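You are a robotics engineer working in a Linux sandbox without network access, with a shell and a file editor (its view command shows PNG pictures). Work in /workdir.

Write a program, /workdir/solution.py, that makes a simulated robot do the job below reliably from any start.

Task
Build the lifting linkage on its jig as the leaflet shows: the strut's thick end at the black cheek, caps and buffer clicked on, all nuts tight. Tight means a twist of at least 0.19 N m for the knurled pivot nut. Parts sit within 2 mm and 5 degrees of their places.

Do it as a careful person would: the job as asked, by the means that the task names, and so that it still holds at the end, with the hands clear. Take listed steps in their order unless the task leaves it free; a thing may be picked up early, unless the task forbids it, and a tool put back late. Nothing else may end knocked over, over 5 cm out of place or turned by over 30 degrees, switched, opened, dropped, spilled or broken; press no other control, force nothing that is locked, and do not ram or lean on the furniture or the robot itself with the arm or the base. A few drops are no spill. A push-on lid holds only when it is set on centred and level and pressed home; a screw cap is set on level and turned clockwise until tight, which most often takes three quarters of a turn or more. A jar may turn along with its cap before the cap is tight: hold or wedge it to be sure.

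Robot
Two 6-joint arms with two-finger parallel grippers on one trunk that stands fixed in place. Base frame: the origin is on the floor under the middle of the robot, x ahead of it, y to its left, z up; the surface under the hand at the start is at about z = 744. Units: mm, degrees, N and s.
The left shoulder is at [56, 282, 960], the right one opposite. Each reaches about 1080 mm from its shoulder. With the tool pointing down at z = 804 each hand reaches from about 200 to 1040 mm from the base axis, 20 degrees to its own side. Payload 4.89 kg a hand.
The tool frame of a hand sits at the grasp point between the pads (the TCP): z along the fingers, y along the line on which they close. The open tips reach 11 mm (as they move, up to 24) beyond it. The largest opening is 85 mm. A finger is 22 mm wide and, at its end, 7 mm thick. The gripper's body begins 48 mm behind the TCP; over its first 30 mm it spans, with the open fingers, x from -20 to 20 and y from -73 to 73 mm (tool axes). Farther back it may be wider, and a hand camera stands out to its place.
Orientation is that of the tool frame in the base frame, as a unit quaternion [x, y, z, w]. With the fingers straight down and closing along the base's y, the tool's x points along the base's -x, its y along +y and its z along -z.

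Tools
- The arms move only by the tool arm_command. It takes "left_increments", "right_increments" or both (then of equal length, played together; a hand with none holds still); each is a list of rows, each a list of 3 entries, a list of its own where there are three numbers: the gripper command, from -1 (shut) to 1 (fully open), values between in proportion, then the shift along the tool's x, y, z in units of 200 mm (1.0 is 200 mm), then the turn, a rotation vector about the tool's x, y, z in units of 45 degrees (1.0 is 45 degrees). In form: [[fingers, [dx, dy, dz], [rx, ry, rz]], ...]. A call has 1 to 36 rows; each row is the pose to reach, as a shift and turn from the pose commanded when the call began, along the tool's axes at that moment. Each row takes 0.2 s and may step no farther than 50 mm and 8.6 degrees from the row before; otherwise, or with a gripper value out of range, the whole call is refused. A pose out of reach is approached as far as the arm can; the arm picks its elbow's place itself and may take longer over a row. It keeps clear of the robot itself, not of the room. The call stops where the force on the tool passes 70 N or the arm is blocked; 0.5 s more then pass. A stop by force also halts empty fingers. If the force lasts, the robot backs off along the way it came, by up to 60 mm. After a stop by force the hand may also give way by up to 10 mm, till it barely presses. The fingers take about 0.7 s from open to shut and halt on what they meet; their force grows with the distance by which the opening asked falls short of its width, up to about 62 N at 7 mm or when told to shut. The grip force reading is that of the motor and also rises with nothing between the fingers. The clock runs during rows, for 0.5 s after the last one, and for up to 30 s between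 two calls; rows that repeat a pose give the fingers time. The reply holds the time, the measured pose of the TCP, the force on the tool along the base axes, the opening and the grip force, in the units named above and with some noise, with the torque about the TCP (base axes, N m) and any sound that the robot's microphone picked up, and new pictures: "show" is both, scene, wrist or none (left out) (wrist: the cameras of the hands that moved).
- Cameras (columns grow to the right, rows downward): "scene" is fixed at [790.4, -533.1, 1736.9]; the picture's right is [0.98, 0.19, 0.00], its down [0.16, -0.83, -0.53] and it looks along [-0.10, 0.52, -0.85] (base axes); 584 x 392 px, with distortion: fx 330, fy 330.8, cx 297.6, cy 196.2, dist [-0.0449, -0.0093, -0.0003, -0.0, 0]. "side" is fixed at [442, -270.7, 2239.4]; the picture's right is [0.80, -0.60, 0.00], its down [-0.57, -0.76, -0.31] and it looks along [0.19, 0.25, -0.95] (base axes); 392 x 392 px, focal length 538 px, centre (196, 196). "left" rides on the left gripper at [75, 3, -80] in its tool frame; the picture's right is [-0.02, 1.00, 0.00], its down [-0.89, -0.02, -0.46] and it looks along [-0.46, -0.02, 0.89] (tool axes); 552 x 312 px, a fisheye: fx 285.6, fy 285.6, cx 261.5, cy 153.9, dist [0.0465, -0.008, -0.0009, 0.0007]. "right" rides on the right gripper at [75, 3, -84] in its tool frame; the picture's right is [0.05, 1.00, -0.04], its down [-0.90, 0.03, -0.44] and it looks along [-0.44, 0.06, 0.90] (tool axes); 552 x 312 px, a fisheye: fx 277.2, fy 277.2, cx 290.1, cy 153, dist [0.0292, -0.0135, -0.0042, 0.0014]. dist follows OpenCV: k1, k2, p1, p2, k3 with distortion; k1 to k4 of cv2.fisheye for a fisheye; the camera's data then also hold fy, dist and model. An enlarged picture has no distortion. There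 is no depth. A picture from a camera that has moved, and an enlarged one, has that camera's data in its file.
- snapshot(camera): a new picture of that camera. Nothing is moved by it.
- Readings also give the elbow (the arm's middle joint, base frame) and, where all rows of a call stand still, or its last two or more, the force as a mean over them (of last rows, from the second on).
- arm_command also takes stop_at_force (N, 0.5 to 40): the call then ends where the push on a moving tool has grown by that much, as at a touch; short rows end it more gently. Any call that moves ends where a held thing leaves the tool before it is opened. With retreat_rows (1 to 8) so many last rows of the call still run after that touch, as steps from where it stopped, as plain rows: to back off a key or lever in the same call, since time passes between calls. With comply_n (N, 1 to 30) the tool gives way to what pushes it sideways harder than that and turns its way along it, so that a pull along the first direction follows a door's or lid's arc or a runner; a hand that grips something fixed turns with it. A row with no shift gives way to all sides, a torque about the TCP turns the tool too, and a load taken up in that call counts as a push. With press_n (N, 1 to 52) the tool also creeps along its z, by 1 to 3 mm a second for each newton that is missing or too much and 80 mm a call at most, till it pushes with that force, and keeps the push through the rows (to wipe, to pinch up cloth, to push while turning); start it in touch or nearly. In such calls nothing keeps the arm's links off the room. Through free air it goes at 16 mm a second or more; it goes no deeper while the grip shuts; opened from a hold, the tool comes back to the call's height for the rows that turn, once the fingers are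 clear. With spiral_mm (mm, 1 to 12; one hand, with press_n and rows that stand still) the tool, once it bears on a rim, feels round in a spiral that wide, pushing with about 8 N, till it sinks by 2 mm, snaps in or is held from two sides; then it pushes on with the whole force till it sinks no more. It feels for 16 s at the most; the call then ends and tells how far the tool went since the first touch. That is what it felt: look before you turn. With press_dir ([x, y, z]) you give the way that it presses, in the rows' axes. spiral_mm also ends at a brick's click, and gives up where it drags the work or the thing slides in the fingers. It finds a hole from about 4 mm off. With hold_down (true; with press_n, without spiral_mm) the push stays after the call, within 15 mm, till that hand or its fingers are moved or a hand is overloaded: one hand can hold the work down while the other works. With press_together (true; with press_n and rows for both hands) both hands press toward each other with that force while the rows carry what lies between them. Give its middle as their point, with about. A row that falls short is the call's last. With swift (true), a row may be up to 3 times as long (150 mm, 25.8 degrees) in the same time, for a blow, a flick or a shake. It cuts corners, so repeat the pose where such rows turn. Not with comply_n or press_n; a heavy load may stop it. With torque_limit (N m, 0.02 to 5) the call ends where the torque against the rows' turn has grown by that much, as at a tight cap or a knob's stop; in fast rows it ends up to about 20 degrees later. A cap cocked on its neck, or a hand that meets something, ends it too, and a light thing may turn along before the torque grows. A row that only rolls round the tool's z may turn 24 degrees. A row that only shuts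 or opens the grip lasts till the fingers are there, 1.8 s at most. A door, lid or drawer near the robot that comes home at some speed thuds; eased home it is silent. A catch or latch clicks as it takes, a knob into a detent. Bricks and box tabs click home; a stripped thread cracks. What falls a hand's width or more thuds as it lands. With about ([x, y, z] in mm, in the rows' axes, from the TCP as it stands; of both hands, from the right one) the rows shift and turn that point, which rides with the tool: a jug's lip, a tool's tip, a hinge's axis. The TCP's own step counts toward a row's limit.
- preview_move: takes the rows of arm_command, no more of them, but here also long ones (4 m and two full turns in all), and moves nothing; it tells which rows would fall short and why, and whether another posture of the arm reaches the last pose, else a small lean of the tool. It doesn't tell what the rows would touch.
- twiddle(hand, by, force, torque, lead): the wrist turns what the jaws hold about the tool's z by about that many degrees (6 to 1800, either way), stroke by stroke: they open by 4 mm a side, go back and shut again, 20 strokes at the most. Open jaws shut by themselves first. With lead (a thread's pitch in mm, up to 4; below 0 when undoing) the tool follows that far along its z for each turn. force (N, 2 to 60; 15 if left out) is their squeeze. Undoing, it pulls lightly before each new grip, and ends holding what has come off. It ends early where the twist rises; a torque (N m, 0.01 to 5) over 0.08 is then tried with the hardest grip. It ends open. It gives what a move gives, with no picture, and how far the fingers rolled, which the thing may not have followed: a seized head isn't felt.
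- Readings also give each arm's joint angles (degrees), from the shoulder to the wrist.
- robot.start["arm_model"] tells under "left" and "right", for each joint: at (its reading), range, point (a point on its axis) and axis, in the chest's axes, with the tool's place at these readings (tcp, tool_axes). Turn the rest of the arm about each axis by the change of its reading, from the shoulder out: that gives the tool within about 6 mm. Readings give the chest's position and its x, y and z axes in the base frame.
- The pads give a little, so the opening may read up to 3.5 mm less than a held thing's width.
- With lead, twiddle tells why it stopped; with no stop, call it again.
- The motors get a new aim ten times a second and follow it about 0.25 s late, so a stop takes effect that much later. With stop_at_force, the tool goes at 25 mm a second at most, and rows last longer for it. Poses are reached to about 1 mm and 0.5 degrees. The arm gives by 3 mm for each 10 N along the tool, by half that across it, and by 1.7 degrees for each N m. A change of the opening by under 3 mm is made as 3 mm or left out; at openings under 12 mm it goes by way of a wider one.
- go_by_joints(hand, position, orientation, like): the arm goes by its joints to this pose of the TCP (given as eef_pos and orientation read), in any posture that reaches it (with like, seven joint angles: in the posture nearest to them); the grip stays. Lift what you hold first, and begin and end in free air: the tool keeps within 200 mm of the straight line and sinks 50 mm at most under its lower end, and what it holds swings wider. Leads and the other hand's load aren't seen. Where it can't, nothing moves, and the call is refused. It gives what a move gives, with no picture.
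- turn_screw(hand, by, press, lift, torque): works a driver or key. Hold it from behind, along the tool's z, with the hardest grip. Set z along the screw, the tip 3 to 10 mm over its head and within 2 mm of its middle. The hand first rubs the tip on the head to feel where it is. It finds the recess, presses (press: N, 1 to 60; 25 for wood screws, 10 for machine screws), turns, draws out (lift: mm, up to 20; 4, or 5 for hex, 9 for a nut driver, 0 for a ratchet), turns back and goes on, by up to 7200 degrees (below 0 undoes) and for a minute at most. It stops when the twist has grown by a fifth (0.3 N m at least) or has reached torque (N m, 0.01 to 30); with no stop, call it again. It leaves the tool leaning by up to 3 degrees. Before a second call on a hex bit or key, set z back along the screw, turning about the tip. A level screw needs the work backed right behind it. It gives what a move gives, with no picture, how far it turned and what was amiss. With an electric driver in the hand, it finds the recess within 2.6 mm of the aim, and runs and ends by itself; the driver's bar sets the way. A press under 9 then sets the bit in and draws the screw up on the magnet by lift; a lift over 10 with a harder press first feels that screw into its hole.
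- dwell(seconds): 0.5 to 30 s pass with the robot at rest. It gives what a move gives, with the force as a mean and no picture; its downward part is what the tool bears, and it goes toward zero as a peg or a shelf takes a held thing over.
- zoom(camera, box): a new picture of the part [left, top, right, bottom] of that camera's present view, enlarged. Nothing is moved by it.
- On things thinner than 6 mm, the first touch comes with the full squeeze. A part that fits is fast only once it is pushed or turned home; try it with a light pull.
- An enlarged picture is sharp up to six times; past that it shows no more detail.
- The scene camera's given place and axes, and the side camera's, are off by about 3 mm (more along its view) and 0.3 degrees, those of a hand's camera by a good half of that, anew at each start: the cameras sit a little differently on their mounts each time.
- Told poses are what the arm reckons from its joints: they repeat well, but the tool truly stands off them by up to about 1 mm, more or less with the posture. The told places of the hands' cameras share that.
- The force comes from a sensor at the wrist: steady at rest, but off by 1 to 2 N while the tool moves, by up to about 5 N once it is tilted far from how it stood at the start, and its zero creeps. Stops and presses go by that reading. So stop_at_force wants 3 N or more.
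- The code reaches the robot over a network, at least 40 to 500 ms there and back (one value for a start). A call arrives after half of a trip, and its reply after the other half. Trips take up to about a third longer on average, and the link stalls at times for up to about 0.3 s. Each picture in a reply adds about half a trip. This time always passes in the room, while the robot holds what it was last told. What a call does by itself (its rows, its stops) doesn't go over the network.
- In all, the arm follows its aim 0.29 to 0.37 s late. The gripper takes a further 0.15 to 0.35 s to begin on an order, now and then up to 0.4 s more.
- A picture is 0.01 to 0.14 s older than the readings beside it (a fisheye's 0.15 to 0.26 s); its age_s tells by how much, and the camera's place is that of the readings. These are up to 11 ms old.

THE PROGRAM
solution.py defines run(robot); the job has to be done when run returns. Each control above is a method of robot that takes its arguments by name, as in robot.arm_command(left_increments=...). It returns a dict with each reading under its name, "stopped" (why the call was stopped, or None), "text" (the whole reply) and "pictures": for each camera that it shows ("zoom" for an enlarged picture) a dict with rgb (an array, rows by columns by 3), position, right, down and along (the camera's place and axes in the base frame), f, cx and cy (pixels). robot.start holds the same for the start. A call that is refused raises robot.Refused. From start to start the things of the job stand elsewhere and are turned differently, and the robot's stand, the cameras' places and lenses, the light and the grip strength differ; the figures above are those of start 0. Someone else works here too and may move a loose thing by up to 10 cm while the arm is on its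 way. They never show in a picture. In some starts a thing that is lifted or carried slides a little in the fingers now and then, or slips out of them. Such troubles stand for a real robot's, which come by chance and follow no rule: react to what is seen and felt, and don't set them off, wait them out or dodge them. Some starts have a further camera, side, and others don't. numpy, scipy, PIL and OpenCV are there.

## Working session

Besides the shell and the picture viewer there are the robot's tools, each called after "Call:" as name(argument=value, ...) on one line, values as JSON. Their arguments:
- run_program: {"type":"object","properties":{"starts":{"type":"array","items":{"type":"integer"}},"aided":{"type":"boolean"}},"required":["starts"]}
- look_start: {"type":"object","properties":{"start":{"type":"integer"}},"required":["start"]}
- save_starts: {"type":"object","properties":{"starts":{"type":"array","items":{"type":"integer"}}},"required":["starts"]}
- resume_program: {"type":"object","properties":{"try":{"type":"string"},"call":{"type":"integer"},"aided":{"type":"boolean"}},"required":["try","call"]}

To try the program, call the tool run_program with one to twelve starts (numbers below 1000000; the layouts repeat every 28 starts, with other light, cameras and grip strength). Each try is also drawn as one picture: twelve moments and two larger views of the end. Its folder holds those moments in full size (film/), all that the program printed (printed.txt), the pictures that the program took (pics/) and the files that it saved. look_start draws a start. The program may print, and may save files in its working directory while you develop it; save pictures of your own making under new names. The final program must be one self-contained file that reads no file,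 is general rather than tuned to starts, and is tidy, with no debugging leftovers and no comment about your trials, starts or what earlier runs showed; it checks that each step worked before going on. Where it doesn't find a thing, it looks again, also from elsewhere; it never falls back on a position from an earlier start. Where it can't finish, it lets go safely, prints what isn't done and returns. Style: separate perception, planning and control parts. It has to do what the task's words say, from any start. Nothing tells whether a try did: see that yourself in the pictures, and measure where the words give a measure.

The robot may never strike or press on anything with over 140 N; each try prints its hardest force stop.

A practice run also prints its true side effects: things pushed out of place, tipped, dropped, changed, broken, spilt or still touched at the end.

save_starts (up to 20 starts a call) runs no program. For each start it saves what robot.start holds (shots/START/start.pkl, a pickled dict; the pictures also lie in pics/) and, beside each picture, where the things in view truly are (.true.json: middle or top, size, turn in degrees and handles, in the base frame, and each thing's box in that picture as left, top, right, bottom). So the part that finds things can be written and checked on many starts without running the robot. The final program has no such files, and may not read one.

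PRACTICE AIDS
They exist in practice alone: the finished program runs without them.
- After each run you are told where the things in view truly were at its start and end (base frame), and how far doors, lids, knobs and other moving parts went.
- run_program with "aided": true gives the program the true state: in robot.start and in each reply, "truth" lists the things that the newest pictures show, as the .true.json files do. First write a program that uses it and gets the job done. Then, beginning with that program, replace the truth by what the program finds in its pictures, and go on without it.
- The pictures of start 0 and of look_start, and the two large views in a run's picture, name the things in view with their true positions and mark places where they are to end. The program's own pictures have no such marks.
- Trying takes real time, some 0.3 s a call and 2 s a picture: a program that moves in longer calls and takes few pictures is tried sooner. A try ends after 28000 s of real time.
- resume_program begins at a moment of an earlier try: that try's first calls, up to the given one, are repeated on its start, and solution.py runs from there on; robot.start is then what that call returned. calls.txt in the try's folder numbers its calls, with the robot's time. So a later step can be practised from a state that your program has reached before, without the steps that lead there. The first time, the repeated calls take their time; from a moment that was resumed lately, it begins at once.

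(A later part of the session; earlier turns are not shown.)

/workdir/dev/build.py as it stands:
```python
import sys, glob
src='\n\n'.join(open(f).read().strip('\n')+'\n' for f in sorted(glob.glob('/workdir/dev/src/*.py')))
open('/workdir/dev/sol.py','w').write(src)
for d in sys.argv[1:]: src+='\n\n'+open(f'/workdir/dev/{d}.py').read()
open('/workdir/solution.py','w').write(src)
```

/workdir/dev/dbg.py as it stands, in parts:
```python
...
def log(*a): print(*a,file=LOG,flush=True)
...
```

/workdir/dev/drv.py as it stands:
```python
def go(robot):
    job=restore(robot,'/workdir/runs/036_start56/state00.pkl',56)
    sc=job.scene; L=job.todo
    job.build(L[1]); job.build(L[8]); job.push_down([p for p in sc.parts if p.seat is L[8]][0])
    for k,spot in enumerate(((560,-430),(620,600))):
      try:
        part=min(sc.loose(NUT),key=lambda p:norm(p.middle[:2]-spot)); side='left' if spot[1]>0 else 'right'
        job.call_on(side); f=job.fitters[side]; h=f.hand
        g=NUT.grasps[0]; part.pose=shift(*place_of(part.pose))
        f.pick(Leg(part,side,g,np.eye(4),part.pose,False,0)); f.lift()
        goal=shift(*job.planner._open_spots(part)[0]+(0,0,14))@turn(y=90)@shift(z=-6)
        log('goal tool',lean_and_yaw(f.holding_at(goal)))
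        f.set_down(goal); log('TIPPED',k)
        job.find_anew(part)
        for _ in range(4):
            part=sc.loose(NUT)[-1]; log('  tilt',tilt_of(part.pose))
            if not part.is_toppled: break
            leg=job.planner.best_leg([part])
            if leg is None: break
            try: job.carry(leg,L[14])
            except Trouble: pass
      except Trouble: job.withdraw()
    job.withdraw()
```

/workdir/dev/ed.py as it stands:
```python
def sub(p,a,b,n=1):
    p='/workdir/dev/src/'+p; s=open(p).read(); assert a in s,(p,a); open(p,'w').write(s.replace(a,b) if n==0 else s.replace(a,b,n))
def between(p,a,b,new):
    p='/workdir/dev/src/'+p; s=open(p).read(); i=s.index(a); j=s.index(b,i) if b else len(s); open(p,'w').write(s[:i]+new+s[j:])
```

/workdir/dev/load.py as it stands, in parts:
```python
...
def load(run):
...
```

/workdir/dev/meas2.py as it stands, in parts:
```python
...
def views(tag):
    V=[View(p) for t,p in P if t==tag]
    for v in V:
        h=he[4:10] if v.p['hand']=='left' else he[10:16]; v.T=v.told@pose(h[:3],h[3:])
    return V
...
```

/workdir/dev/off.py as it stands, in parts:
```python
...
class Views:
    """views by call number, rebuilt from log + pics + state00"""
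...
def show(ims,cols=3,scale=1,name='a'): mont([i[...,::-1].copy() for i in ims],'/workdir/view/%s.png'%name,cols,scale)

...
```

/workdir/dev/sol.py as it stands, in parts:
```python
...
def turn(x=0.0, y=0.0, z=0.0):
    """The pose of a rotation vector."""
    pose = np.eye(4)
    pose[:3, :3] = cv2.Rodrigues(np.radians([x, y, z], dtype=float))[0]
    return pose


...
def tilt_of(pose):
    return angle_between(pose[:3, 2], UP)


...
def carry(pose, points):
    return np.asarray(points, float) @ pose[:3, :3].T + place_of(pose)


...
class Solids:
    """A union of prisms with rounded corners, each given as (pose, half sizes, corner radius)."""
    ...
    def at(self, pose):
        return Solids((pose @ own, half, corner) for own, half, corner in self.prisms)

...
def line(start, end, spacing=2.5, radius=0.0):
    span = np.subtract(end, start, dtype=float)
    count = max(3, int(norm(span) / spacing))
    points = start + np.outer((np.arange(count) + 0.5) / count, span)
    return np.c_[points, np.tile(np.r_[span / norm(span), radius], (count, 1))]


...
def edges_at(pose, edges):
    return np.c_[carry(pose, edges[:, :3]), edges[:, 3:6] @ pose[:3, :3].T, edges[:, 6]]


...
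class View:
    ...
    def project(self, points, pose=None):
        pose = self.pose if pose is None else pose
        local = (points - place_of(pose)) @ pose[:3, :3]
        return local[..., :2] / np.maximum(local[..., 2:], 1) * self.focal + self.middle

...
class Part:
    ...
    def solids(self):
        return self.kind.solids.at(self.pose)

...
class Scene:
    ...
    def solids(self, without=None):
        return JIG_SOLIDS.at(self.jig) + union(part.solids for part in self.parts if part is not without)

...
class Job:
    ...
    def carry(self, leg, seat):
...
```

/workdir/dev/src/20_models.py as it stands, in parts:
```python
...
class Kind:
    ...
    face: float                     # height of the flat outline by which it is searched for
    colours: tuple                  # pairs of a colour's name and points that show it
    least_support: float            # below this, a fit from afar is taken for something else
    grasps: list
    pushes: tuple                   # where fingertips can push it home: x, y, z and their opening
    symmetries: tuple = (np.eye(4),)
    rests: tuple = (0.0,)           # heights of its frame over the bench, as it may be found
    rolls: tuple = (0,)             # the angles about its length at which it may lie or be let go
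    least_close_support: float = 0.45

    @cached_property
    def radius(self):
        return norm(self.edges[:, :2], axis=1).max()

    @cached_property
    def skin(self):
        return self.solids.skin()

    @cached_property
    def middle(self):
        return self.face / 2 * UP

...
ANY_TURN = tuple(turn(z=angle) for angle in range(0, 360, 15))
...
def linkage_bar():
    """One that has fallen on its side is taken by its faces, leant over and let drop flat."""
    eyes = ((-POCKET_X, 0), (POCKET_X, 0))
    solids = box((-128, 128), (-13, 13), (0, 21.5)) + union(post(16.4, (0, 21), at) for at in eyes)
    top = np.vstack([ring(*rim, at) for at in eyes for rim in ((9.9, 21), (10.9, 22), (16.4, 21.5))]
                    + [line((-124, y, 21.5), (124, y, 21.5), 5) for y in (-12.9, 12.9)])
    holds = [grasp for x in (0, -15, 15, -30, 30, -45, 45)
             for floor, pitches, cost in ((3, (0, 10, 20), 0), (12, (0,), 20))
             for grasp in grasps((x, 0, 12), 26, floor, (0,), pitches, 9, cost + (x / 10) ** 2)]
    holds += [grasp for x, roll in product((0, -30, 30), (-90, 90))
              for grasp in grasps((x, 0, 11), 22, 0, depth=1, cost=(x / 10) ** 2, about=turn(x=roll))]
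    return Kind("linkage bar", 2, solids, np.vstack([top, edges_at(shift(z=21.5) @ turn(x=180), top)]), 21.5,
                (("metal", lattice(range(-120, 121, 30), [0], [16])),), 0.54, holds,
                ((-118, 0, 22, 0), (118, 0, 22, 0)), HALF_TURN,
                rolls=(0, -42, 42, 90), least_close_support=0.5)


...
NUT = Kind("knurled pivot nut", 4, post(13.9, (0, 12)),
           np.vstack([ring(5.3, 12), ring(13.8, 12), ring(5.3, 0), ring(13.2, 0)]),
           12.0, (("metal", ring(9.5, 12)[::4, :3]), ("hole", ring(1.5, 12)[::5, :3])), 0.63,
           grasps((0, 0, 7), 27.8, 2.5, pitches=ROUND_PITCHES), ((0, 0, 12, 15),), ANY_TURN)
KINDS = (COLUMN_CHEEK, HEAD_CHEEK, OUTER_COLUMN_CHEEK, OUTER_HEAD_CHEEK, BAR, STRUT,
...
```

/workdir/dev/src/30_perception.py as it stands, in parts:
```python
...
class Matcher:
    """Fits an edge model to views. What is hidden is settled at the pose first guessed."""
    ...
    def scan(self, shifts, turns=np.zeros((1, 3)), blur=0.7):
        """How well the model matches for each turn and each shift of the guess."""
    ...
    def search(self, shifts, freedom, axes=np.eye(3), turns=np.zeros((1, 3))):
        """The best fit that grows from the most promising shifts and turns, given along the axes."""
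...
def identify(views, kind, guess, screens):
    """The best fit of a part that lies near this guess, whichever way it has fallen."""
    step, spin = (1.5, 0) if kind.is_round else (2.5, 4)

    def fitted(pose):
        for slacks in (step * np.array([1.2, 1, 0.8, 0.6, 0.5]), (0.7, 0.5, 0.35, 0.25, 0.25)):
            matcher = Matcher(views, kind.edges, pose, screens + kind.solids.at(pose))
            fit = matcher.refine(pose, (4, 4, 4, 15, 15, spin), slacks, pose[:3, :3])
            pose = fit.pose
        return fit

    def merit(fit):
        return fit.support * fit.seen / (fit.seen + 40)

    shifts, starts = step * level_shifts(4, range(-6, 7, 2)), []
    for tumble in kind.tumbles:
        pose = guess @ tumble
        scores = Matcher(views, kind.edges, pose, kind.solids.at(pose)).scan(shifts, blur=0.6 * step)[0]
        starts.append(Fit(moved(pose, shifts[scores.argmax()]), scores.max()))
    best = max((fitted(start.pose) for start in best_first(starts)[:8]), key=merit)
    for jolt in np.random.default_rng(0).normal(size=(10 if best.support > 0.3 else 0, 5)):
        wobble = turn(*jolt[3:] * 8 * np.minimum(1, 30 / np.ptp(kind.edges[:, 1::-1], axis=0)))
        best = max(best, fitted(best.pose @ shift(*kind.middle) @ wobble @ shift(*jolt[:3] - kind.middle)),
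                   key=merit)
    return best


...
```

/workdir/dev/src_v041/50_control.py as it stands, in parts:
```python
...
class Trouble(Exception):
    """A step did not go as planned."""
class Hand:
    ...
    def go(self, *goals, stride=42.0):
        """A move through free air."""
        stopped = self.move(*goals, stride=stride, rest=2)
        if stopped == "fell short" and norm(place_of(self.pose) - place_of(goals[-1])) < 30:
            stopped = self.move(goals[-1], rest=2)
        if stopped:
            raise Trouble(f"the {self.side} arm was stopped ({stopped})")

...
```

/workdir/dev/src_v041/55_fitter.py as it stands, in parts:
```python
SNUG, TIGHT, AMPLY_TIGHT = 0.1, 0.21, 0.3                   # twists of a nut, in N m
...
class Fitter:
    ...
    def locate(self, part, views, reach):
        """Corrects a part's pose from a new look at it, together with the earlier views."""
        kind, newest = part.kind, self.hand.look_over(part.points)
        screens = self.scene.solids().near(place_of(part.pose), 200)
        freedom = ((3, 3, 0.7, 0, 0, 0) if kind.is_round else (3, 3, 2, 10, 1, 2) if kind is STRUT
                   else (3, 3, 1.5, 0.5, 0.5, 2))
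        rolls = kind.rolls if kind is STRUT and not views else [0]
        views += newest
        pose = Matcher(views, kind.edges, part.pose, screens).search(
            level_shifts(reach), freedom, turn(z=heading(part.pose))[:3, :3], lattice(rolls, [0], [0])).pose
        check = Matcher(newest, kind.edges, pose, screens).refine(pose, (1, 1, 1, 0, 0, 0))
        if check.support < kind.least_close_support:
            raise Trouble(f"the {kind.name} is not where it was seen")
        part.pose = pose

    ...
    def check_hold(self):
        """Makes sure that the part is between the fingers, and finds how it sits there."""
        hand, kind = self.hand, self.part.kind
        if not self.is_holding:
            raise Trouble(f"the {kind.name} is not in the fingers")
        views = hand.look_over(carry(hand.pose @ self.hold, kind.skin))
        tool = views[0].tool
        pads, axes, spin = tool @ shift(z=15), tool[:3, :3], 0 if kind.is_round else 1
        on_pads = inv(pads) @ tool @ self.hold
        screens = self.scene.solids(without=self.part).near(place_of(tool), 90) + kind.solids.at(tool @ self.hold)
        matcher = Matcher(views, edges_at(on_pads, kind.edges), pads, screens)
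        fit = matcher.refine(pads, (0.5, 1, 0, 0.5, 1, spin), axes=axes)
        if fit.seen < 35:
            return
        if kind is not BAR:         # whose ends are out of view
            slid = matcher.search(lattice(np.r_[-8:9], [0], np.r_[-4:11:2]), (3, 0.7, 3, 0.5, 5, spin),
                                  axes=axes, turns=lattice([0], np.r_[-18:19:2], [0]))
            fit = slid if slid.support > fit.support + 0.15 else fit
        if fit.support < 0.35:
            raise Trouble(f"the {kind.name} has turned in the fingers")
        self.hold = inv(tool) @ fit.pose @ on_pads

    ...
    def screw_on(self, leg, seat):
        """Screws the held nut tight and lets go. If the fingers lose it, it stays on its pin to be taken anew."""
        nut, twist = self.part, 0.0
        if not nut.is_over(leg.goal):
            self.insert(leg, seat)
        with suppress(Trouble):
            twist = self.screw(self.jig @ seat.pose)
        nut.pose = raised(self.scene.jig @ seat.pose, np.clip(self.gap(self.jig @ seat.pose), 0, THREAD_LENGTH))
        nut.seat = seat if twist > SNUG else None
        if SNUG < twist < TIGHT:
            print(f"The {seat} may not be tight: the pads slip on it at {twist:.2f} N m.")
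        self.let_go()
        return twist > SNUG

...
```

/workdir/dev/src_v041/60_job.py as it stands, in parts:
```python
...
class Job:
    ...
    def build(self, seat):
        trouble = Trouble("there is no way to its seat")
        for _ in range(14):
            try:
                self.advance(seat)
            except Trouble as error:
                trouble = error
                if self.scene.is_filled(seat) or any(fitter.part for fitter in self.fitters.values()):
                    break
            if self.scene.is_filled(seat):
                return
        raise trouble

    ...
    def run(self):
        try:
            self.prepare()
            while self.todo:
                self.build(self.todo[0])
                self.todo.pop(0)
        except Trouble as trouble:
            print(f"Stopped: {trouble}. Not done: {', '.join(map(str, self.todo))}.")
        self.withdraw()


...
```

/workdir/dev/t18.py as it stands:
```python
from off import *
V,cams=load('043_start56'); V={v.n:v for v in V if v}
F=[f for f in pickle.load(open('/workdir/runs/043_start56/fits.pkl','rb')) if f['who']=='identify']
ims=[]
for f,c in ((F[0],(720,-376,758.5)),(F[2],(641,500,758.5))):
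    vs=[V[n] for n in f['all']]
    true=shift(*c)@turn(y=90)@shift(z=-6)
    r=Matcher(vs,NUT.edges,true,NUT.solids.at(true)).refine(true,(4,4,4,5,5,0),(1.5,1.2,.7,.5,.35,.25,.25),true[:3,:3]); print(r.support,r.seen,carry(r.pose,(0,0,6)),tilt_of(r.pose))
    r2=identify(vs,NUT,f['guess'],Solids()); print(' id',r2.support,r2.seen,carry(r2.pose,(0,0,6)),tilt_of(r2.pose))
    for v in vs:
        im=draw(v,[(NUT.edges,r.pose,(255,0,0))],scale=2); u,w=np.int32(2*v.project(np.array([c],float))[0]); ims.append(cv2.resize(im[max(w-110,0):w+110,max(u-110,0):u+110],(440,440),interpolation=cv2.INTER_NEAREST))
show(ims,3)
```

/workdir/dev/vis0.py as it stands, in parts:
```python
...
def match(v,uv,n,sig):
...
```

View /workdir/view/a.png

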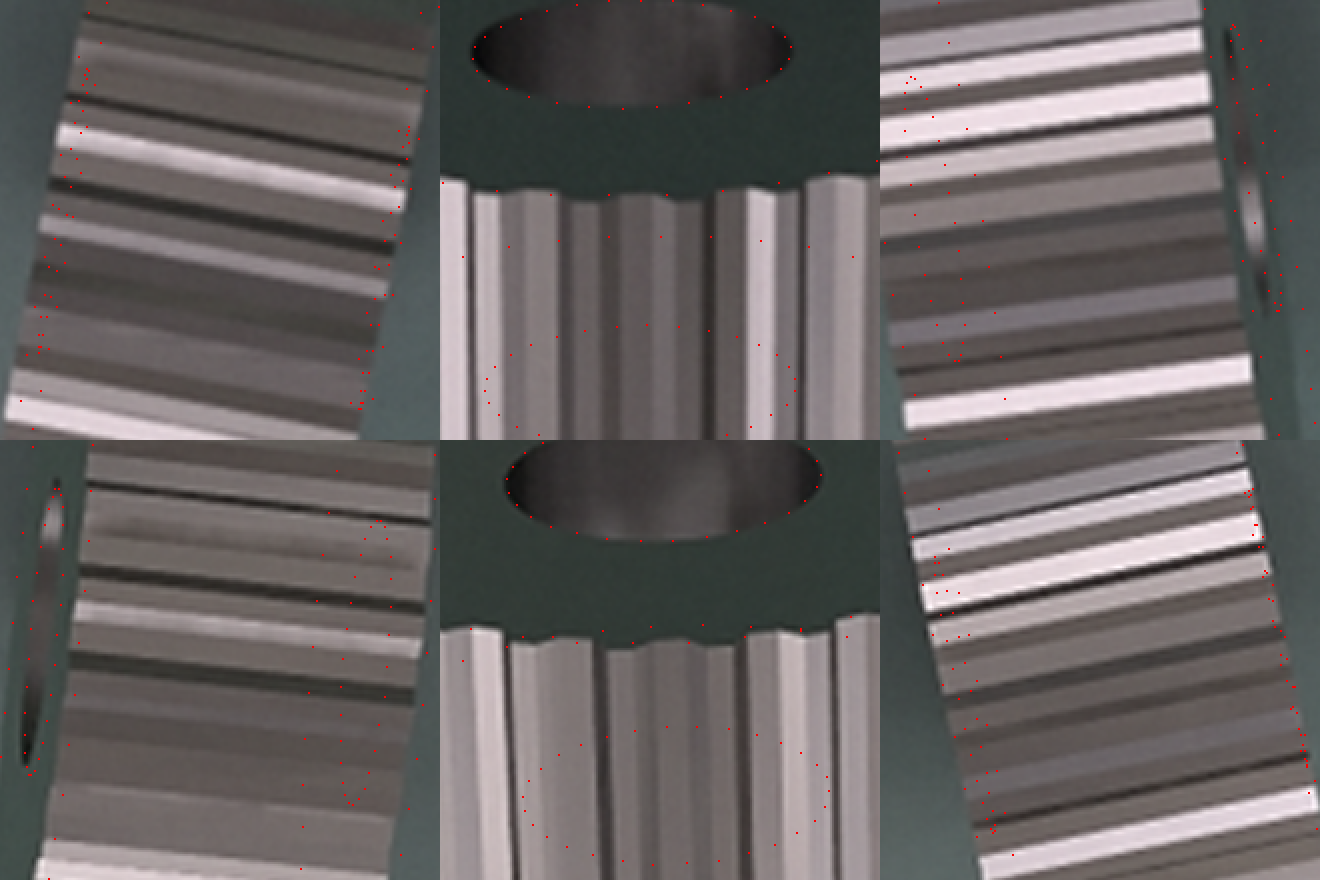

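```bash
cd /workdir/dev && python3 - <<'EOF'
from ed import *
sub('20_models.py','''    least_close_support: float = 0.45
''','''    least_close_support: float = 0.45
    ribs: tuple = ()                # lines that show well only when it stands on its edge

    def edges_in(self, pose):
        return np.vstack([self.edges, *self.ribs]) if abs(pose[2, 2]) < 0.3 else self.edges
''')
sub('20_models.py',"((0, 0, 12, 15),), ANY_TURN)","""((0, 0, 12, 15),), ANY_TURN,
           ribs=tuple(edges_at(turned, line((13.8, 0, 1), (13.8, 0, 11))) for turned in ANY_TURN))""")
sub('30_perception.py',"matcher = Matcher(views, kind.edges, pose, screens + kind.solids.at(pose))","matcher = Matcher(views, kind.edges_in(pose), pose, screens + kind.solids.at(pose))")
sub('30_perception.py',"        scores = Matcher(views, kind.edges, pose, kind.solids.at(pose)).scan(shifts, blur=0.6 * step)[0]","        matcher = Matcher(views, kind.edges_in(pose), pose, kind.solids.at(pose))\n        scores = matcher.scan(shifts, blur=0.6 * step)[0]")
sub('55_fitter.py',"""        pose = Matcher(views, kind.edges, part.pose, screens).search(""","""        edges = kind.edges_in(part.pose)
        pose = Matcher(views, edges, part.pose, screens).search(""")
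sub('55_fitter.py',"check = Matcher(newest, kind.edges, pose, screens)","check = Matcher(newest, edges, pose, screens)")
sub('55_fitter.py',"edges_at(on_pads, kind.edges), pads","edges_at(on_pads, kind.edges_in(self.part.pose)), pads")
EOF
python3 build.py dbg drv; python3 t18.py; cat > t19.py <<'EOF'
from off import *
import sys
for run in sys.argv[1:]:
    V,cams=load(run); V={v.n:v for v in V if v}
    for i,f in enumerate(pickle.load(open('/workdir/runs/%s/fits.pkl'%run,'rb'))):
        if f['who']=='identify' and f['kind']==NUT.name:
            r=identify([V[n] for n in f['all']],NUT,f['guess'],Solids(f['screens']))
            print(run,i,'old tilt %.0f new %.0f sup %.2f n %d d %.1f'%(tilt_of(f['pose']),tilt_of(r.pose),r.support,r.seen,norm(carry(r.pose,NUT.middle)-carry(f['pose'],NUT.middle))))
EOF
python3 t19.py 042_start73 042_start67 043_start56 > /tmp/a0 2>&1 & python3 t19.py 042_start69 042_start72 > /tmp/a1 2>&1; wait; cat /tmp/a0 /tmp/a1
```

```text
0.41311203689012044 264 [ 720.17 -376.93  757.86] 90.14154289549157
 id 0.5477442150608188 439 [ 720.31 -376.95  758.74] 92.12115959178693
0.5500830384786417 267 [640.33 500.32 757.94] 91.22965954466315
 id 0.6254402708169629 448 [640.22 500.3  758.2 ] 91.45156052338201
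042_start73 295 old tilt 1 new 1 sup 0.59 n 231 d 0.0
042_start73 326 old tilt 3 new 3 sup 0.61 n 41 d 0.0
042_start73 327 old tilt 174 new 174 sup 0.49 n 66 d 0.0
042_start73 328 old tilt 173 new 10 sup 0.22 n 234 d 2.1
042_start73 329 old tilt 124 new 124 sup 0.59 n 303 d 0.0
042_start73 330 old tilt 14 new 14 sup 0.20 n 231 d 0.0
042_start73 331 old tilt 56 new 56 sup 0.72 n 300 d 0.0
042_start73 343 old tilt 164 new 164 sup 0.34 n 202 d 0.0
042_start67 355 old tilt 1 new 1 sup 0.59 n 231 d 0.0
042_start67 375 old tilt 0 new 0 sup 0.57 n 231 d 0.0
042_start67 395 old tilt 1 new 1 sup 0.65 n 231 d 0.0
042_start67 415 old tilt 1 new 1 sup 0.59 n 231 d 0.0
042_start67 424 old tilt 1 new 1 sup 0.56 n 231 d 0.0
043_start56 36 old tilt 66 new 92 sup 0.55 n 439 d 1.6
043_start56 37 old tilt 89 new 87 sup 0.14 n 429 d 3.5
043_start56 48 old tilt 66 new 91 sup 0.63 n 448 d 5.5
043_start56 49 old tilt 6 new 6 sup 0.58 n 50 d 0.0
043_start56 50 old tilt 90 new 65 sup 0.33 n 267 d 15.3
043_start56 51 old tilt 4 new 4 sup 0.70 n 43 d 0.0
042_start69 315 old tilt 1 new 1 sup 0.62 n 231 d 0.0
042_start69 335 old tilt 1 new 1 sup 0.64 n 231 d 0.0
042_start69 355 old tilt 1 new 1 sup 0.61 n 231 d 0.0
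042_start69 375 old tilt 0 new 0 sup 0.60 n 231 d 0.0
042_start72 267 old tilt 0 new 0 sup 0.58 n 231 d 0.0
042_start72 287 old tilt 1 new 1 sup 0.61 n 231 d 0.0
042_start72 307 old tilt 0 new 0 sup 0.57 n 231 d 0.0
042_start72 327 old tilt 1 new 1 sup 0.62 n 231 d 0.0
```

```bash
cd /workdir/dev && sed -i '/job.build(L\[1\])/d' drv.py && python3 build.py dbg drv
```

```text
(no output)
```

Call:
resume_program(try="036_start56", call=56)

```text
start 56: the program ran to its end; ended at 470 s after 124 calls; force stops 0; side effects: none; picture: runs/044_start56/film.png
truly, at the start (base frame, mm): pinned column cheek middle [965.0, -79.0, 773.0], turned -68.0 degrees; outer column cheek middle [770.0, 573.0, 761.0], turned -110.0 degrees; flanged bush middle [800.0, -298.0, 757.0], turned -162.0 degrees; flanged bush middle [509.0, 207.0, 757.0], turned 39.0 degrees; pinned head cheek middle [765.0, 397.0, 773.0], turned -106.0 degrees; outer head cheek middle [867.0, -256.0, 761.0], turned -124.0 degrees; flanged bush middle [812.0, -110.0, 757.0], turned 148.0 degrees; flanged bush middle [638.0, -281.0, 757.0], turned 179.0 degrees; gas strut middle [633.0, -73.0, 764.0], turned -75.0 degrees; linkage bar middle [548.0, 291.0, 755.0], turned -70.0 degrees; linkage bar middle [647.0, 260.0, 755.0], turned -73.0 degrees; eye cap middle [541.0, 578.0, 749.0], turned 20.0 degrees; knurled pivot nut middle [690.0, 500.0, 750.0], turned 56.0 degrees; knurled pivot nut middle [684.0, -72.0, 750.0], turned 57.0 degrees; eye cap middle [830.0, -170.0, 749.0], turned -177.0 degrees; knurled pivot nut middle [700.0, -332.0, 750.0], turned 117.0 degrees
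truly, at the end (base frame, mm): pinned column cheek middle [965.0, -79.0, 773.0], turned -68.0 degrees; outer column cheek middle [770.0, 573.0, 761.0], turned -110.0 degrees; flanged bush middle [800.0, -298.0, 757.0], turned -162.0 degrees; flanged bush middle [509.0, 207.0, 757.0], turned 39.0 degrees; pinned head cheek middle [765.0, 397.0, 773.0], turned -106.0 degrees; outer head cheek middle [867.0, -256.0, 761.0], turned -124.0 degrees; flanged bush middle [812.0, -110.0, 757.0], turned 148.0 degrees; flanged bush middle [638.0, -281.0, 757.0], turned 179.0 degrees; gas strut middle [633.0, -73.0, 764.0], turned -75.0 degrees; linkage bar middle [548.0, 291.0, 755.0], turned -70.0 degrees; linkage bar middle [647.0, 260.0, 755.0], turned -73.0 degrees; eye cap middle [541.0, 578.0, 749.0], turned 20.0 degrees; knurled pivot nut middle [570.0, 501.0, 750.0], turned 123.0 degrees; knurled pivot nut middle [684.0, -72.0, 750.0], turned 57.0 degrees; eye cap middle [830.0, -170.0, 749.0], turned -177.0 degrees; knurled pivot nut middle [730.0, -459.0, 750.0], turned 102.0 degrees
```

```bash
cd /workdir && grep -v "^  #\|gap" runs/044_start56/log.txt | cut -c1-150 | head -70
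```

```text
 LEG right knurled pivot nut stop cost 0.0 w 28 [ 700. -333.  744.] [  0. -40.   0.] -> [ 700.  -332.9  744.3] [  0. -40.   0.]
   F0 locate sup 0.68 n 86 [-0.69  0.08  0.31] [-0.  0. -0.]
   F1 locate sup 0.64 n 95 [-0.34  0.01  0.26] [ 0.  0. -0.]
   F2 locate sup 0.70 n 174 [ 0.42 -0.03 -0.42] [-0. -0. -0.]
   F3 locate sup 0.73 n 92 [-0.72  0.01  0.24] [-0.  0. -0.]
   F4 check_hold sup 0.74 n 90 [-0.03  0.36 -0.  ] [-0.04  0.03  0.  ]
   F5 check_hold sup 0.49 n 90 [-8.32 -0.    5.74] [-0.03 12.56 -0.  ]
   F6 check_hold sup 0.80 n 90 [ 0.01  0.03 -0.  ] [ 0.   -0.06 -0.  ]
   F7 check_hold sup 0.26 n 90 [-7.22 -0.   -4.31] [ 0.09 11.12  0.01]
goal tool [ 0.44 49.89 -0.34]
   F8 check_hold sup 0.78 n 90 [-0.01 -0.02 -0.  ] [ 0.01  0.05 -0.  ]
   F9 check_hold sup 0.48 n 90 [-8.27 -0.    5.72] [ 0.02 12.64  0.  ]
TIPPED 0
   SUSPECTS 76 [[725.0, -375.0, 747.0], [673.0, -101.0, 789.0]]
   F10 identify [78, 80, 82]
   INSPECT knurled pivot nut [ 715. -376.  759.] sup 0.56 n 439 tilt 92 z 0.4 True True True
  tilt 88.31901532829932
 LEG right knurled pivot nut stop cost 41.6 w 28 [ 715. -376.  759.] [-0. 36.  0.] -> [ 727.4 -460.   747.9] [ -0. -38.   0.]
   F11 locate sup 0.73 n 152 [-0.16 -0.61 -0.07] [-0.  0. -0.]
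   F12 locate sup 0.71 n 142 [-0.01  0.1   0.17] [ 0.  0. -0.]
   F13 locate sup 0.71 n 302 [-0.04 -0.01 -0.05] [ 0. -0. -0.]
   F14 locate sup 0.70 n 152 [-0.05 -0.01  0.02] [ 0. -0. -0.]
   F15 check_hold sup 0.70 n 150 [ 0.47 -0.19  0.  ] [ 0.07 -0.26  0.  ]
   F16 check_hold sup 0.46 n 150 [-4.88  0.17  7.56] [-0.03 -3.22  0.  ]
   F17 check_hold sup 0.72 n 150 [ 0.07 -0.03 -0.  ] [-0.  0.  0.]
   F18 check_hold sup 0.73 n 150 [ 0.19 -0.03 -0.16] [0.   0.02 0.  ]
   F19 check_hold sup 0.75 n 150 [ 0.01  0.01 -0.  ] [-0.    0.04  0.  ]
   F20 check_hold sup 0.74 n 150 [ 0.58  0.12 -0.76] [-0.05  0.15  0.  ]
   SUSPECTS 102 [[730.0, -460.0, 744.0], [847.0, -370.0, 765.0], [825.0, -244.0, 768.0], [818.0, -256.0, 789.0]]
   F21 identify [104, 106, 108]
   INSPECT knurled pivot nut [ 730. -460.  744.] sup 0.49 n 231 tilt 0 z -0.7 True True True
   F22 identify [110, 112, 114]
   INSPECT knurled pivot nut [ 851. -368.  764.] sup 0.22 n 231 tilt 12 z 16.7 True False True
   F23 identify [116, 118, 120]
   INSPECT knurled pivot nut [ 822. -243.  770.] sup 0.34 n 277 tilt 69 z 12.8 True True True
   F24 identify [122, 124, 126]
   INSPECT knurled pivot nut [ 818. -256.  798.] sup 0.19 n 273 tilt 67 z 40.5 True False True
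  tilt 2.026124049257501e-09
 LEG left knurled pivot nut stop cost 0.0 w 28 [690. 501. 744.] [  0. -40.   0.] -> [690.  500.6 744.3] [  0. -40.   0.]
   F25 locate sup 0.71 n 86 [-0.63 -0.25  0.41] [ 0.  0. -0.]
   F26 locate sup 0.69 n 95 [-0.39 -0.02  0.29] [ 0.  0. -0.]
   F27 locate sup 0.71 n 175 [ 1.1  -0.14 -0.87] [ 0.  0. -0.]
   F28 locate sup 0.66 n 23 [-0.3  -0.37 -0.34] [-0.  0. -0.]
   F29 check_hold sup 0.79 n 87 [-0.04  0.19 -0.  ] [ 0.01  0.05 -0.  ]
   F30 check_hold sup 0.52 n 87 [-8.42 -0.    5.7 ] [-0.01 11.74 -0.  ]
   F31 check_hold sup 0.84 n 88 [ 0.02  0.07 -0.  ] [ 0.04 -0.04 -0.  ]
   F32 check_hold sup 0.54 n 88 [-6.97 -0.    3.95] [-0.03 11.71 -0.  ]
goal tool [-0.14 50.11  0.24]
   F33 check_hold sup 0.77 n 88 [-0.01 -0.01 -0.  ] [-0.01  0.03  0.  ]
   F34 check_hold sup 0.50 n 88 [-8.38 -0.    5.67] [-0.02 11.71 -0.  ]
TIPPED 1
   SUSPECTS 147 [[645.0, 501.0, 747.0], [689.0, 320.0, 747.0], [825.0, 349.0, 754.0], [497.0, 427.0, 758.0]]
   F35 identify [149, 151, 153]
   INSPECT knurled pivot nut [646. 500. 758.] sup 0.67 n 411 tilt 91 z 0.1 True True True
  tilt 89.03948906300882
 LEG left knurled pivot nut stop cost 41.5 w 28 [646. 500. 758.] [  0. -36.   0.] -> [572.6 500.  747.9] [ 0. 38. -0.]
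   F36 locate sup 0.70 n 125 [-0.65 -0.04  0.34] [ 0.  0. -0.]
   F37 locate sup 0.65 n 143 [-0.15 -0.01  0.17] [ 0. -0. -0.]
   F38 locate sup 0.68 n 247 [ 0.12 -0.02 -0.2 ] [ 0. -0. -0.]
   F39 locate sup 0.71 n 122 [-0.65 -0.02  0.19] [ 0. -0. -0.]
   F40 check_hold sup 0.54 n 116 [ 0.65 -0.35  0.  ] [ 0.16 -0.05 -0.  ]
   F41 check_hold sup 0.64 n 116 [-0.06 -0.35  1.09] [ 0.08  0.92 -0.  ]
   F42 check_hold sup 0.61 n 119 [ 0.17 -0.15  0.  ] [ 0.11 -0.02 -0.  ]
   F43 check_hold sup 0.62 n 119 [-0.81 -0.03  1.28] [0.04 2.24 0.  ]
   F44 check_hold sup 0.58 n 119 [-0.   -0.17 -0.  ] [ 0.01 -0.23 -0.  ]
   F45 check_hold sup 0.59 n 119 [-3.51 -0.01  4.76] [0.07 5.55 0.  ]
   SUSPECTS 173 [[570.0, 501.0, 744.0], [599.0, 399.0, 764.0], [819.0, 317.0, 754.0], [497.0, 428.0, 762.0]]
   F46 identify [175, 177, 179]
   INSPECT knurled pivot nut [570. 501. 744.] sup 0.61 n 231 tilt 1 z -0.6 True True True
  tilt 0.8307957865680998
```

```bash
cd /workdir && python3 - <<'EOF'
import glob,re,collections
D=collections.defaultdict(list); M=collections.defaultdict(list); OKL=collections.defaultdict(list)
for d in sorted(glob.glob('runs/*/log.txt')):
    if int(d[5:8])<22 : continue
    L=open(d).read().split('\n'); kind=None; k=0
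    for i,l in enumerate(L):
        m=re.search(r'INSPECT (.*?) \[.*sup ([\d.]+) n (\d+) .* True True True',l)
        if m and int(m[3])>60 and (m[1]!='linkage bar' or int(d[5:8])>38): D[m[1]].append(float(m[2]))
        m=re.search(r"the (.*) is not where it was",l)
        if m and l.startswith('TROUBLE'): M[m[1]].append(float(L[i-1].split()[3]))
        m=re.match(r' LEG \w+ (.*) (last|stop)',l)
        if m: kind=m[1]; k=0
        if ' locate sup' in l:
            k+=1
            if k%2==0 and 'TROUBLE' not in L[i+1] and (kind!='linkage bar' or int(d[5:8])>38): OKL[kind].append(float(l.split()[3]))
for k,v in D.items():
    v=sorted(v); print(k,len(v),'inspect mid:',[x for x in v if .3<=x<.6][:40],'\n    moved:',sorted(M[k])[-6:],' ok min:',sorted(OKL[k])[:6])
EOF
```

```text
outer head cheek 4 inspect mid: [] 
    moved: []  ok min: [0.86, 0.89, 0.91, 0.94, 0.95, 0.95]
knurled pivot nut 30 inspect mid: [0.34, 0.37, 0.49, 0.56, 0.56, 0.57, 0.57, 0.58, 0.59, 0.59, 0.59, 0.59] 
    moved: [0.02, 0.04]  ok min: [0.49, 0.5, 0.52, 0.52, 0.52, 0.52]
pinned column cheek 9 inspect mid: [] 
    moved: [0.08, 0.09, 0.15]  ok min: [0.6, 0.61, 0.63, 0.64, 0.64, 0.64]
flanged bush 39 inspect mid: [] 
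    moved: [0.06, 0.11]  ok min: [0.49, 0.52, 0.6, 0.6, 0.63, 0.63]
outer column cheek 7 inspect mid: [] 
    moved: []  ok min: [0.62, 0.63, 0.63, 0.65, 0.66, 0.66]
pinned head cheek 6 inspect mid: [] 
    moved: [0.06, 0.07]  ok min: [0.61, 0.62, 0.66, 0.67, 0.68, 0.68]
eye cap 33 inspect mid: [] 
    moved: [0.08, 0.09]  ok min: [0.69, 0.7, 0.71, 0.71, 0.72, 0.72]
buffer 13 inspect mid: [] 
    moved: [0.01, 0.02, 0.15]  ok min: [0.68, 0.69, 0.8, 0.8, 0.81, 0.81]
linkage bar 12 inspect mid: [] 
    moved: [0.13, 0.37]  ok min: [0.5, 0.63, 0.64, 0.67, 0.67, 0.68]
gas strut 4 inspect mid: [] 
    moved: [0.13, 0.4, 0.44]  ok min: [0.42, 0.46, 0.48, 0.5, 0.51, 0.53]
```

```bash
cd /workdir/dev && python3 - <<'EOF'
from ed import *
sub('20_models.py',"""ANY_TURN,
           ribs=""","""ANY_TURN,
           least_close_support=0.36,
           ribs=""")
sub('20_models.py',"least_close_support=0.5)","least_close_support=0.48)")
EOF
cd ..; ls shots | head -50 | tr '\n' ' '; ls runs/042_start67/pics | head -20
```

```text
0 1 10 11 12 13 14 15 16 17 18 19 2 28 29 3 30 31 32 33 34 35 36 37 38 39 4 40 41 42 43 44 45 46 47 5 6 7 8 9 000_left.json
000_left.png
000_right.json
000_right.png
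000_scene.json
000_scene.png
000_side.json
000_side.png
001_left.json
001_left.png
002_right.json
002_right.png
006_zoom.json
006_zoom.png
008_zoom.json
008_zoom.png
011_zoom.json
011_zoom.png
013_zoom.json
013_zoom.png
```

```bash
cd /workdir/dev && cat > t20.py <<'EOF'
from off import *
ims=[]
runs=[d.split('/')[-1] for p in ('031','041','042') for d in sorted(glob.glob('/workdir/runs/%s_*'%p))][:20]
for run in runs:
    W=Views(run); sc=W.job.scene; V=[W[n] for n in sorted(W.info)[2:14]]
    J=sc.jig if sc.jig[0,1]>0 else sc.jig@turn(z=180)
    m=(sc.relief>50); n,lab,st,cen=cv2.connectedComponentsWithStats(np.uint8(m)); k=1+st[1:,4].argmax(); c=cen[k]+sc.corner
    best=None
    for v in V:
        p=np.array([[c[0]-70,c[1],sc.bench+60]]); uv=v.project(p)[0]; h,w=v.rgb.shape[:2]
        d=norm((uv-(w/2,h/2))/(w,h))
        if best is None or d<best[0]: best=(d,v,uv)
    _,v,uv=best
    im=cv2.getRectSubPix(v.rgb,(520,400),(float(uv[0]),float(uv[1]-30)))[::-1,::-1]; im=cv2.resize(im,(390,300),interpolation=cv2.INTER_AREA).copy(); cv2.putText(im,run[-2:],(4,20),0,.7,(255,255,0),2); ims.append(im)
show(ims,5)
EOF
python3 t20.py
```

```text
(no output)
```

View /workdir/view/a.png

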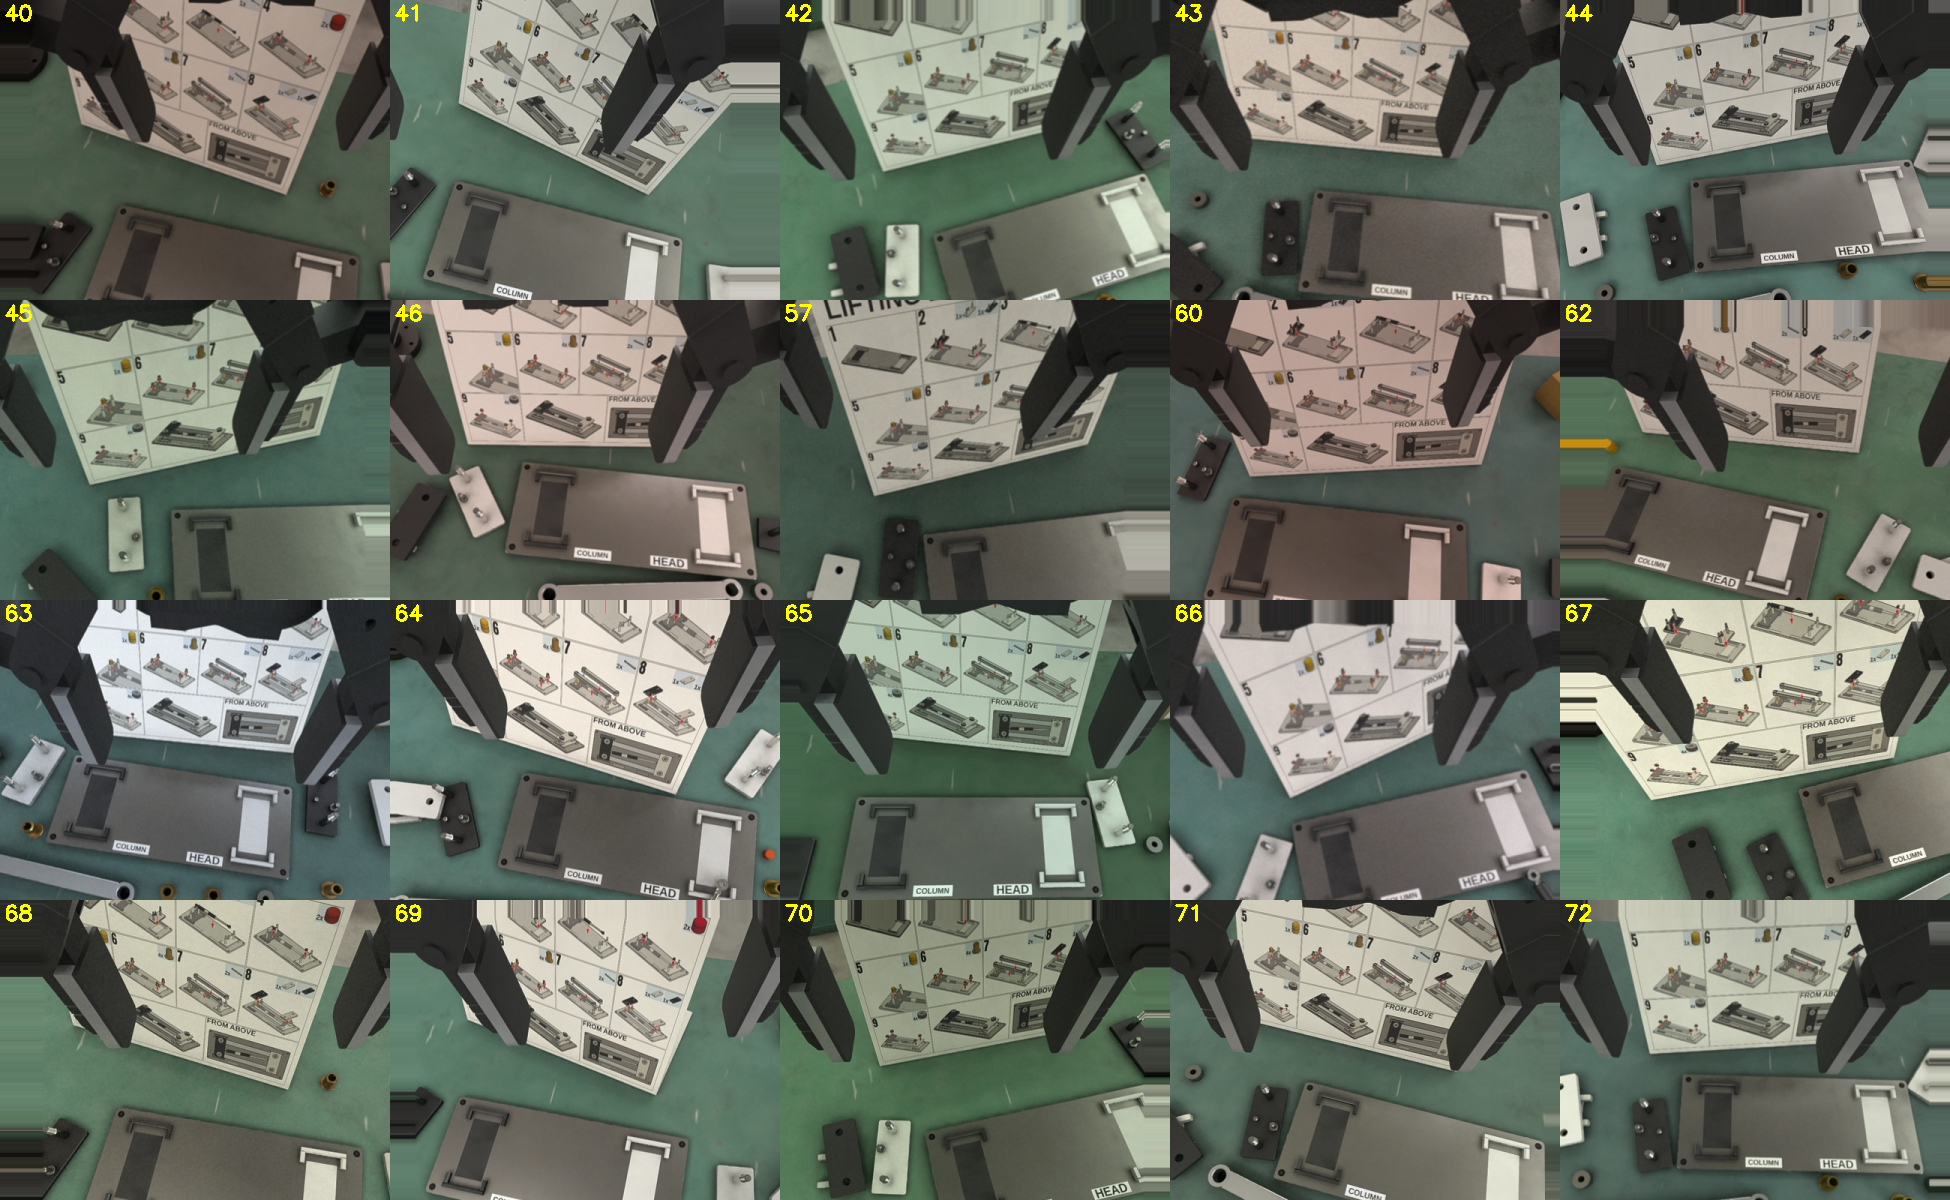

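```bash
cd /workdir/dev && cp -r src src_v044 && grep -n "log(" src/*.py | grep -v "np.log" | cut -c1-90 && sed -i "/^ *log(/d" src/*.py && python3 - <<'EOF'
from ed import *
sub('60_job.py','''                trouble = error
''','''                trouble = error
                print(f"Setback with the {seat}: {trouble}.")
''')
sub('60_job.py','''                self.todo.pop(0)
        except Trouble as trouble:
''','''                self.todo.pop(0)
            print("The linkage is built.")
        except Exception as trouble:    # whatever the cause, the hands still have to let go
''')
sub('55_fitter.py','''        if SNUG < twist < TIGHT:
            print(f"The {seat} may not be tight: the pads slip on it at {twist:.2f} N m.")
''','''        if twist > SNUG:
            print(f"The {seat} {'is' if twist >= TIGHT else 'may not be'} tight: it took {twist:.2f} N m.")
''')
sub('55_fitter.py','''        tool = views[0].tool
''','''        tool = views[0].tool if views else hand.pose
''')
sub('50_control.py','''raise Trouble(f"the {self.side} arm was stopped ({stopped})")''','''raise Trouble(f"the {self.side} arm was stopped ({stopped.partition(';')[0]})")''')
EOF
python3 build.py; awk 'length>115 {print FILENAME":"FNR": "length": "$0}' src/*.py; wc ../solution.py; head -5 ../runs/042_start67/calls.txt; sed -n 60,150p src/30_perception.py; sed -n 40,90p src/40_reach.py
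```

```text
src/37_scene.py:106:        log('   INSPECT', kind.name, place_of(part.pose).round(), 'sup
src/55_fitter.py:243:            log('   stroke', round(gap,1), first, last, '%.2f'%idle)
src/55_fitter.py:248:                log('   probe %.2f'%twist)
src/60_job.py:115:            log('   KNOCKED', other.kind.name, other.middle.round())
src/60_job.py:177:            log('   pushed', np.array(gaps), part.has_clicked)
src/45_planner.py:204: 117:         return min([stay, *slides((6, 12, 20, 30, 45))], key=lambda slide: max(overlap(slide), 0) + norm(slide) / 40)
src/45_planner.py:207: 117:         """A hand, its pose on top of a part that no grasp gets at, and a shift that draws the part into the open."""
  2181  12207 104962 ../solution.py
1 0.2 s snapshot
2 0.6 s snapshot
3 4.9 s arm_command
4 6.8 s arm_command
5 7.1 s zoom
        """The gradient below which an edge is lost in the grain."""
        return max(2.0, 4 * float(np.median(np.sqrt((self.gradients[0][::4, ::4] ** 2).mean(2)))))

    @cached_property
    def edges(self):
        return thin_edges(*self.gradients, self.faint)

    @cached_property
    def uncovered(self):
        """1 where the picture shows the room and 0 where it shows the hand itself."""
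        mask = np.ones(self.rgb.shape[:2], np.uint8)
        for pose, half, _ in self.fingers.prisms:
            corners = carry(pose, lattice(*[np.linspace(-h - 2, h + 2, 5) for h in half]))
            corners = corners[carry(inv(self.pose), corners)[:, 2] > 5]
            cv2.fillConvexPoly(mask, cv2.convexHull(np.int32(self.project(corners))), 0)
        return np.float32(cv2.erode(mask, np.ones((7, 7)), borderValue=0))

    def project(self, points, pose=None):
        pose = self.pose if pose is None else pose
        local = (points - place_of(pose)) @ pose[:3, :3]
        return local[..., :2] / np.maximum(local[..., 2:], 1) * self.focal + self.middle

    def contains(self, points):
        pixels = self.project(points)
        return ((pixels > 4) & (pixels < np.array(self.rgb.shape[1::-1]) - 5)).all(-1)

    def colours(self, points):
        """The colours, as shares of white, at those of the points that the hand leaves in view."""
        pixels = self.project(points)
        return (sample(self.rgb, pixels) / self.camera.white)[sample(self.uncovered, pixels) > 0.9]

    def tinted(self, name):
        """1 where the picture has the hue of this colour, and else 0."""
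        def tint(rgb):
            return (rgb - rgb.mean(-1, keepdims=True)) / (rgb.mean(-1, keepdims=True) + 0.04)

        seen, wanted = tint(cv2.blur(self.rgb, (3, 3)) / self.camera.white), tint(np.array(COLOURS[name][0]))
        along = seen @ wanted / norm(wanted)
        return np.float32((along > 0.55 * norm(wanted)) & (along > 0.9 * norm(seen, axis=2)))

    def pixels_per_mm(self, point):
        return self.focal / carry(inv(self.pose), point)[2]

    def edge_points(self, edges):
        """Where these edge samples lie as seen from here; outlines depend on the viewpoint."""
        aside = np.cross(edges[:, 3:6], edges[:, :3] - place_of(self.pose))
        return edges[:, :3] + edges[:, 6:] * aside / norm(aside, axis=1, keepdims=True)

    def edge_normals(self, points, tangents):
        along = self.project(points + 0.1 * tangents) - self.project(points)
        return along[:, ::-1] * (-1, 1) / (norm(along, axis=1, keepdims=True) + 1e-12)

    def nearest_edges(self, pixels, normals, slack):
        """The way along each normal to the nearest clear edge, and a weight from 0 to 1 for it."""
        steps = np.arange(-int(2.5 * slack) - 2, int(2.5 * slack) + 3.0)
        path = pixels[:, None] + steps[:, None] * normals[:, None]
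        gx, gy = (sample(image, path) for image in self.gradients)
        nx, ny = normals.T[..., None, None]
        strength = np.sqrt(((gx * nx + gy * ny) ** 2 - (gx * ny - gy * nx) ** 2).mean(2).clip(0))
        before, here, after = strength[:, :-2], strength[:, 1:-1], strength[:, 2:]
        peak = (here >= before) & (here > after)
        ways = steps[1:-1] + peak * (before - after) / np.minimum(before - 2 * here + after, -1e-6) / 2
        weights = peak * here ** 2 / (here ** 2 + self.faint ** 2) * np.exp(-(ways / slack) ** 2 / 2)
        best = np.arange(len(ways)), weights.argmax(1)
        return ways[best], weights[best]


class HandCamera:
    """A hand's camera: where it sits on the tool, and how it renders white."""

    def __init__(self, picture, tool):
        self.lens = picture
        self.told_mount = inv(tool) @ self.told_pose(picture)
        self.mount = self.told_mount
        self.white = np.full(3, 230.0)

    @staticmethod
    def told_pose(picture):
        axes = np.column_stack([picture[name] for name in ("right", "down", "along")])
        return shift(*picture["position"]) @ turn(*turn_of(axes))

    def box_around(self, points):
        """The part of the fisheye's picture that holds these points of the tool frame."""
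        local = carry(inv(self.mount), points)
        aside = norm(local[:, :2], axis=1, keepdims=True) + 1e-9
        angle = np.arctan2(aside, local[:, 2:])
        bent = angle * (1 + self.lens["dist"][0] * angle ** 2)
        middle = np.array([self.lens["cx"], self.lens["cy"]])
        size = np.array(self.lens["rgb"].shape[1::-1])
        limits = np.maximum(middle - 190, 0), np.minimum(middle + 190, size)
        pixels = np.clip(middle + self.lens["f"] * bent * local[:, :2] / aside, *limits)
    """Tool poses along straight lines, at most so many mm and 8 degrees apart."""
    path = []
    for start, end in zip(poses, poses[1:]):
        *lean, yaw = lean_and_yaw(end) - lean_and_yaw(start)
        count = max(norm(place_of(end) - place_of(start)) / stride, (norm(lean) + abs(yaw)) / 8, 1)
        path += [between(start, end, share) for share in np.linspace(0, 1, int(np.ceil(count)) + 1)[1:]]
    return path


class Reach:
    """What one arm can reach with its elbow up and its wrist unwound."""

    def __init__(self, start, side):
        model = start["arm_model"][side]
        chest = shift(*start["chest position"])
        chest[:3, :3] = np.transpose(start["chest axes"])
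        self.base, shoulder, _, elbow, forearm_end, wrist, flange = carry(chest, model["point"])
        across = chest[:3, :3] @ model["axis"][1]
        down = chest[:3, :3] @ model["axis"][6]
        self.length = sum(norm(np.cross(link, across))
                          for link in (elbow - shoulder, forearm_end - elbow))
        self.offset = (wrist - self.base) @ across
        self.neck = norm(np.cross(flange - wrist, down))
        self.hand = abs((carry(chest, model["tcp"]) - wrist) @ down)

    def viewpoints(self, mount, point, distance, yaw, most_pitch=0):
        """Tool poses within reach whose camera looks at this point from so far, the most upright first."""
        tools = [tool_pose((0, 0, 0), yaw, pitch) for pitch in range(most_pitch, -40, -3)]
        tools = [moved(tool, point - carry(tool @ mount, (0, 0, distance))) for tool in tools]
        return [tool for tool in tools if self.spare(tool) > 15]

    def drawn_in(self, tool):
        """This pose, brought as much nearer to the shoulder as it takes to reach it."""
        inward = (self.base - place_of(tool)) * (1, 1, 0)
        nearer = (moved(tool, distance * inward / norm(inward)) for distance in range(0, 150, 2))
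        return next((pose for pose in nearer if self.spare(pose) > 1), tool)

    def spare(self, tool):
        """How much farther the arm could stretch at this pose; below zero if it is not to be had."""
        centre = place_of(tool) - self.hand * tool[:3, 2] - self.base
        distance = norm(centre[:2])
        if distance < 300:
            return -1.0
        bearing = np.arctan2(centre[1], centre[0]) - np.arcsin(self.offset / distance)
        forward = np.array([np.cos(bearing), np.sin(bearing), 0])
        neck = np.cross(tool[:3, 2], np.cross(UP, forward))
        yaw = lean_and_yaw(tool)[2]
        if abs(yaw) > 135 or abs(yaw - np.degrees(bearing)) > 155 or norm(neck) < 0.5:
            return -1.0
        wrist = centre - self.neck * neck / norm(neck)
        return self.length - np.hypot(wrist @ forward, wrist[2])
```

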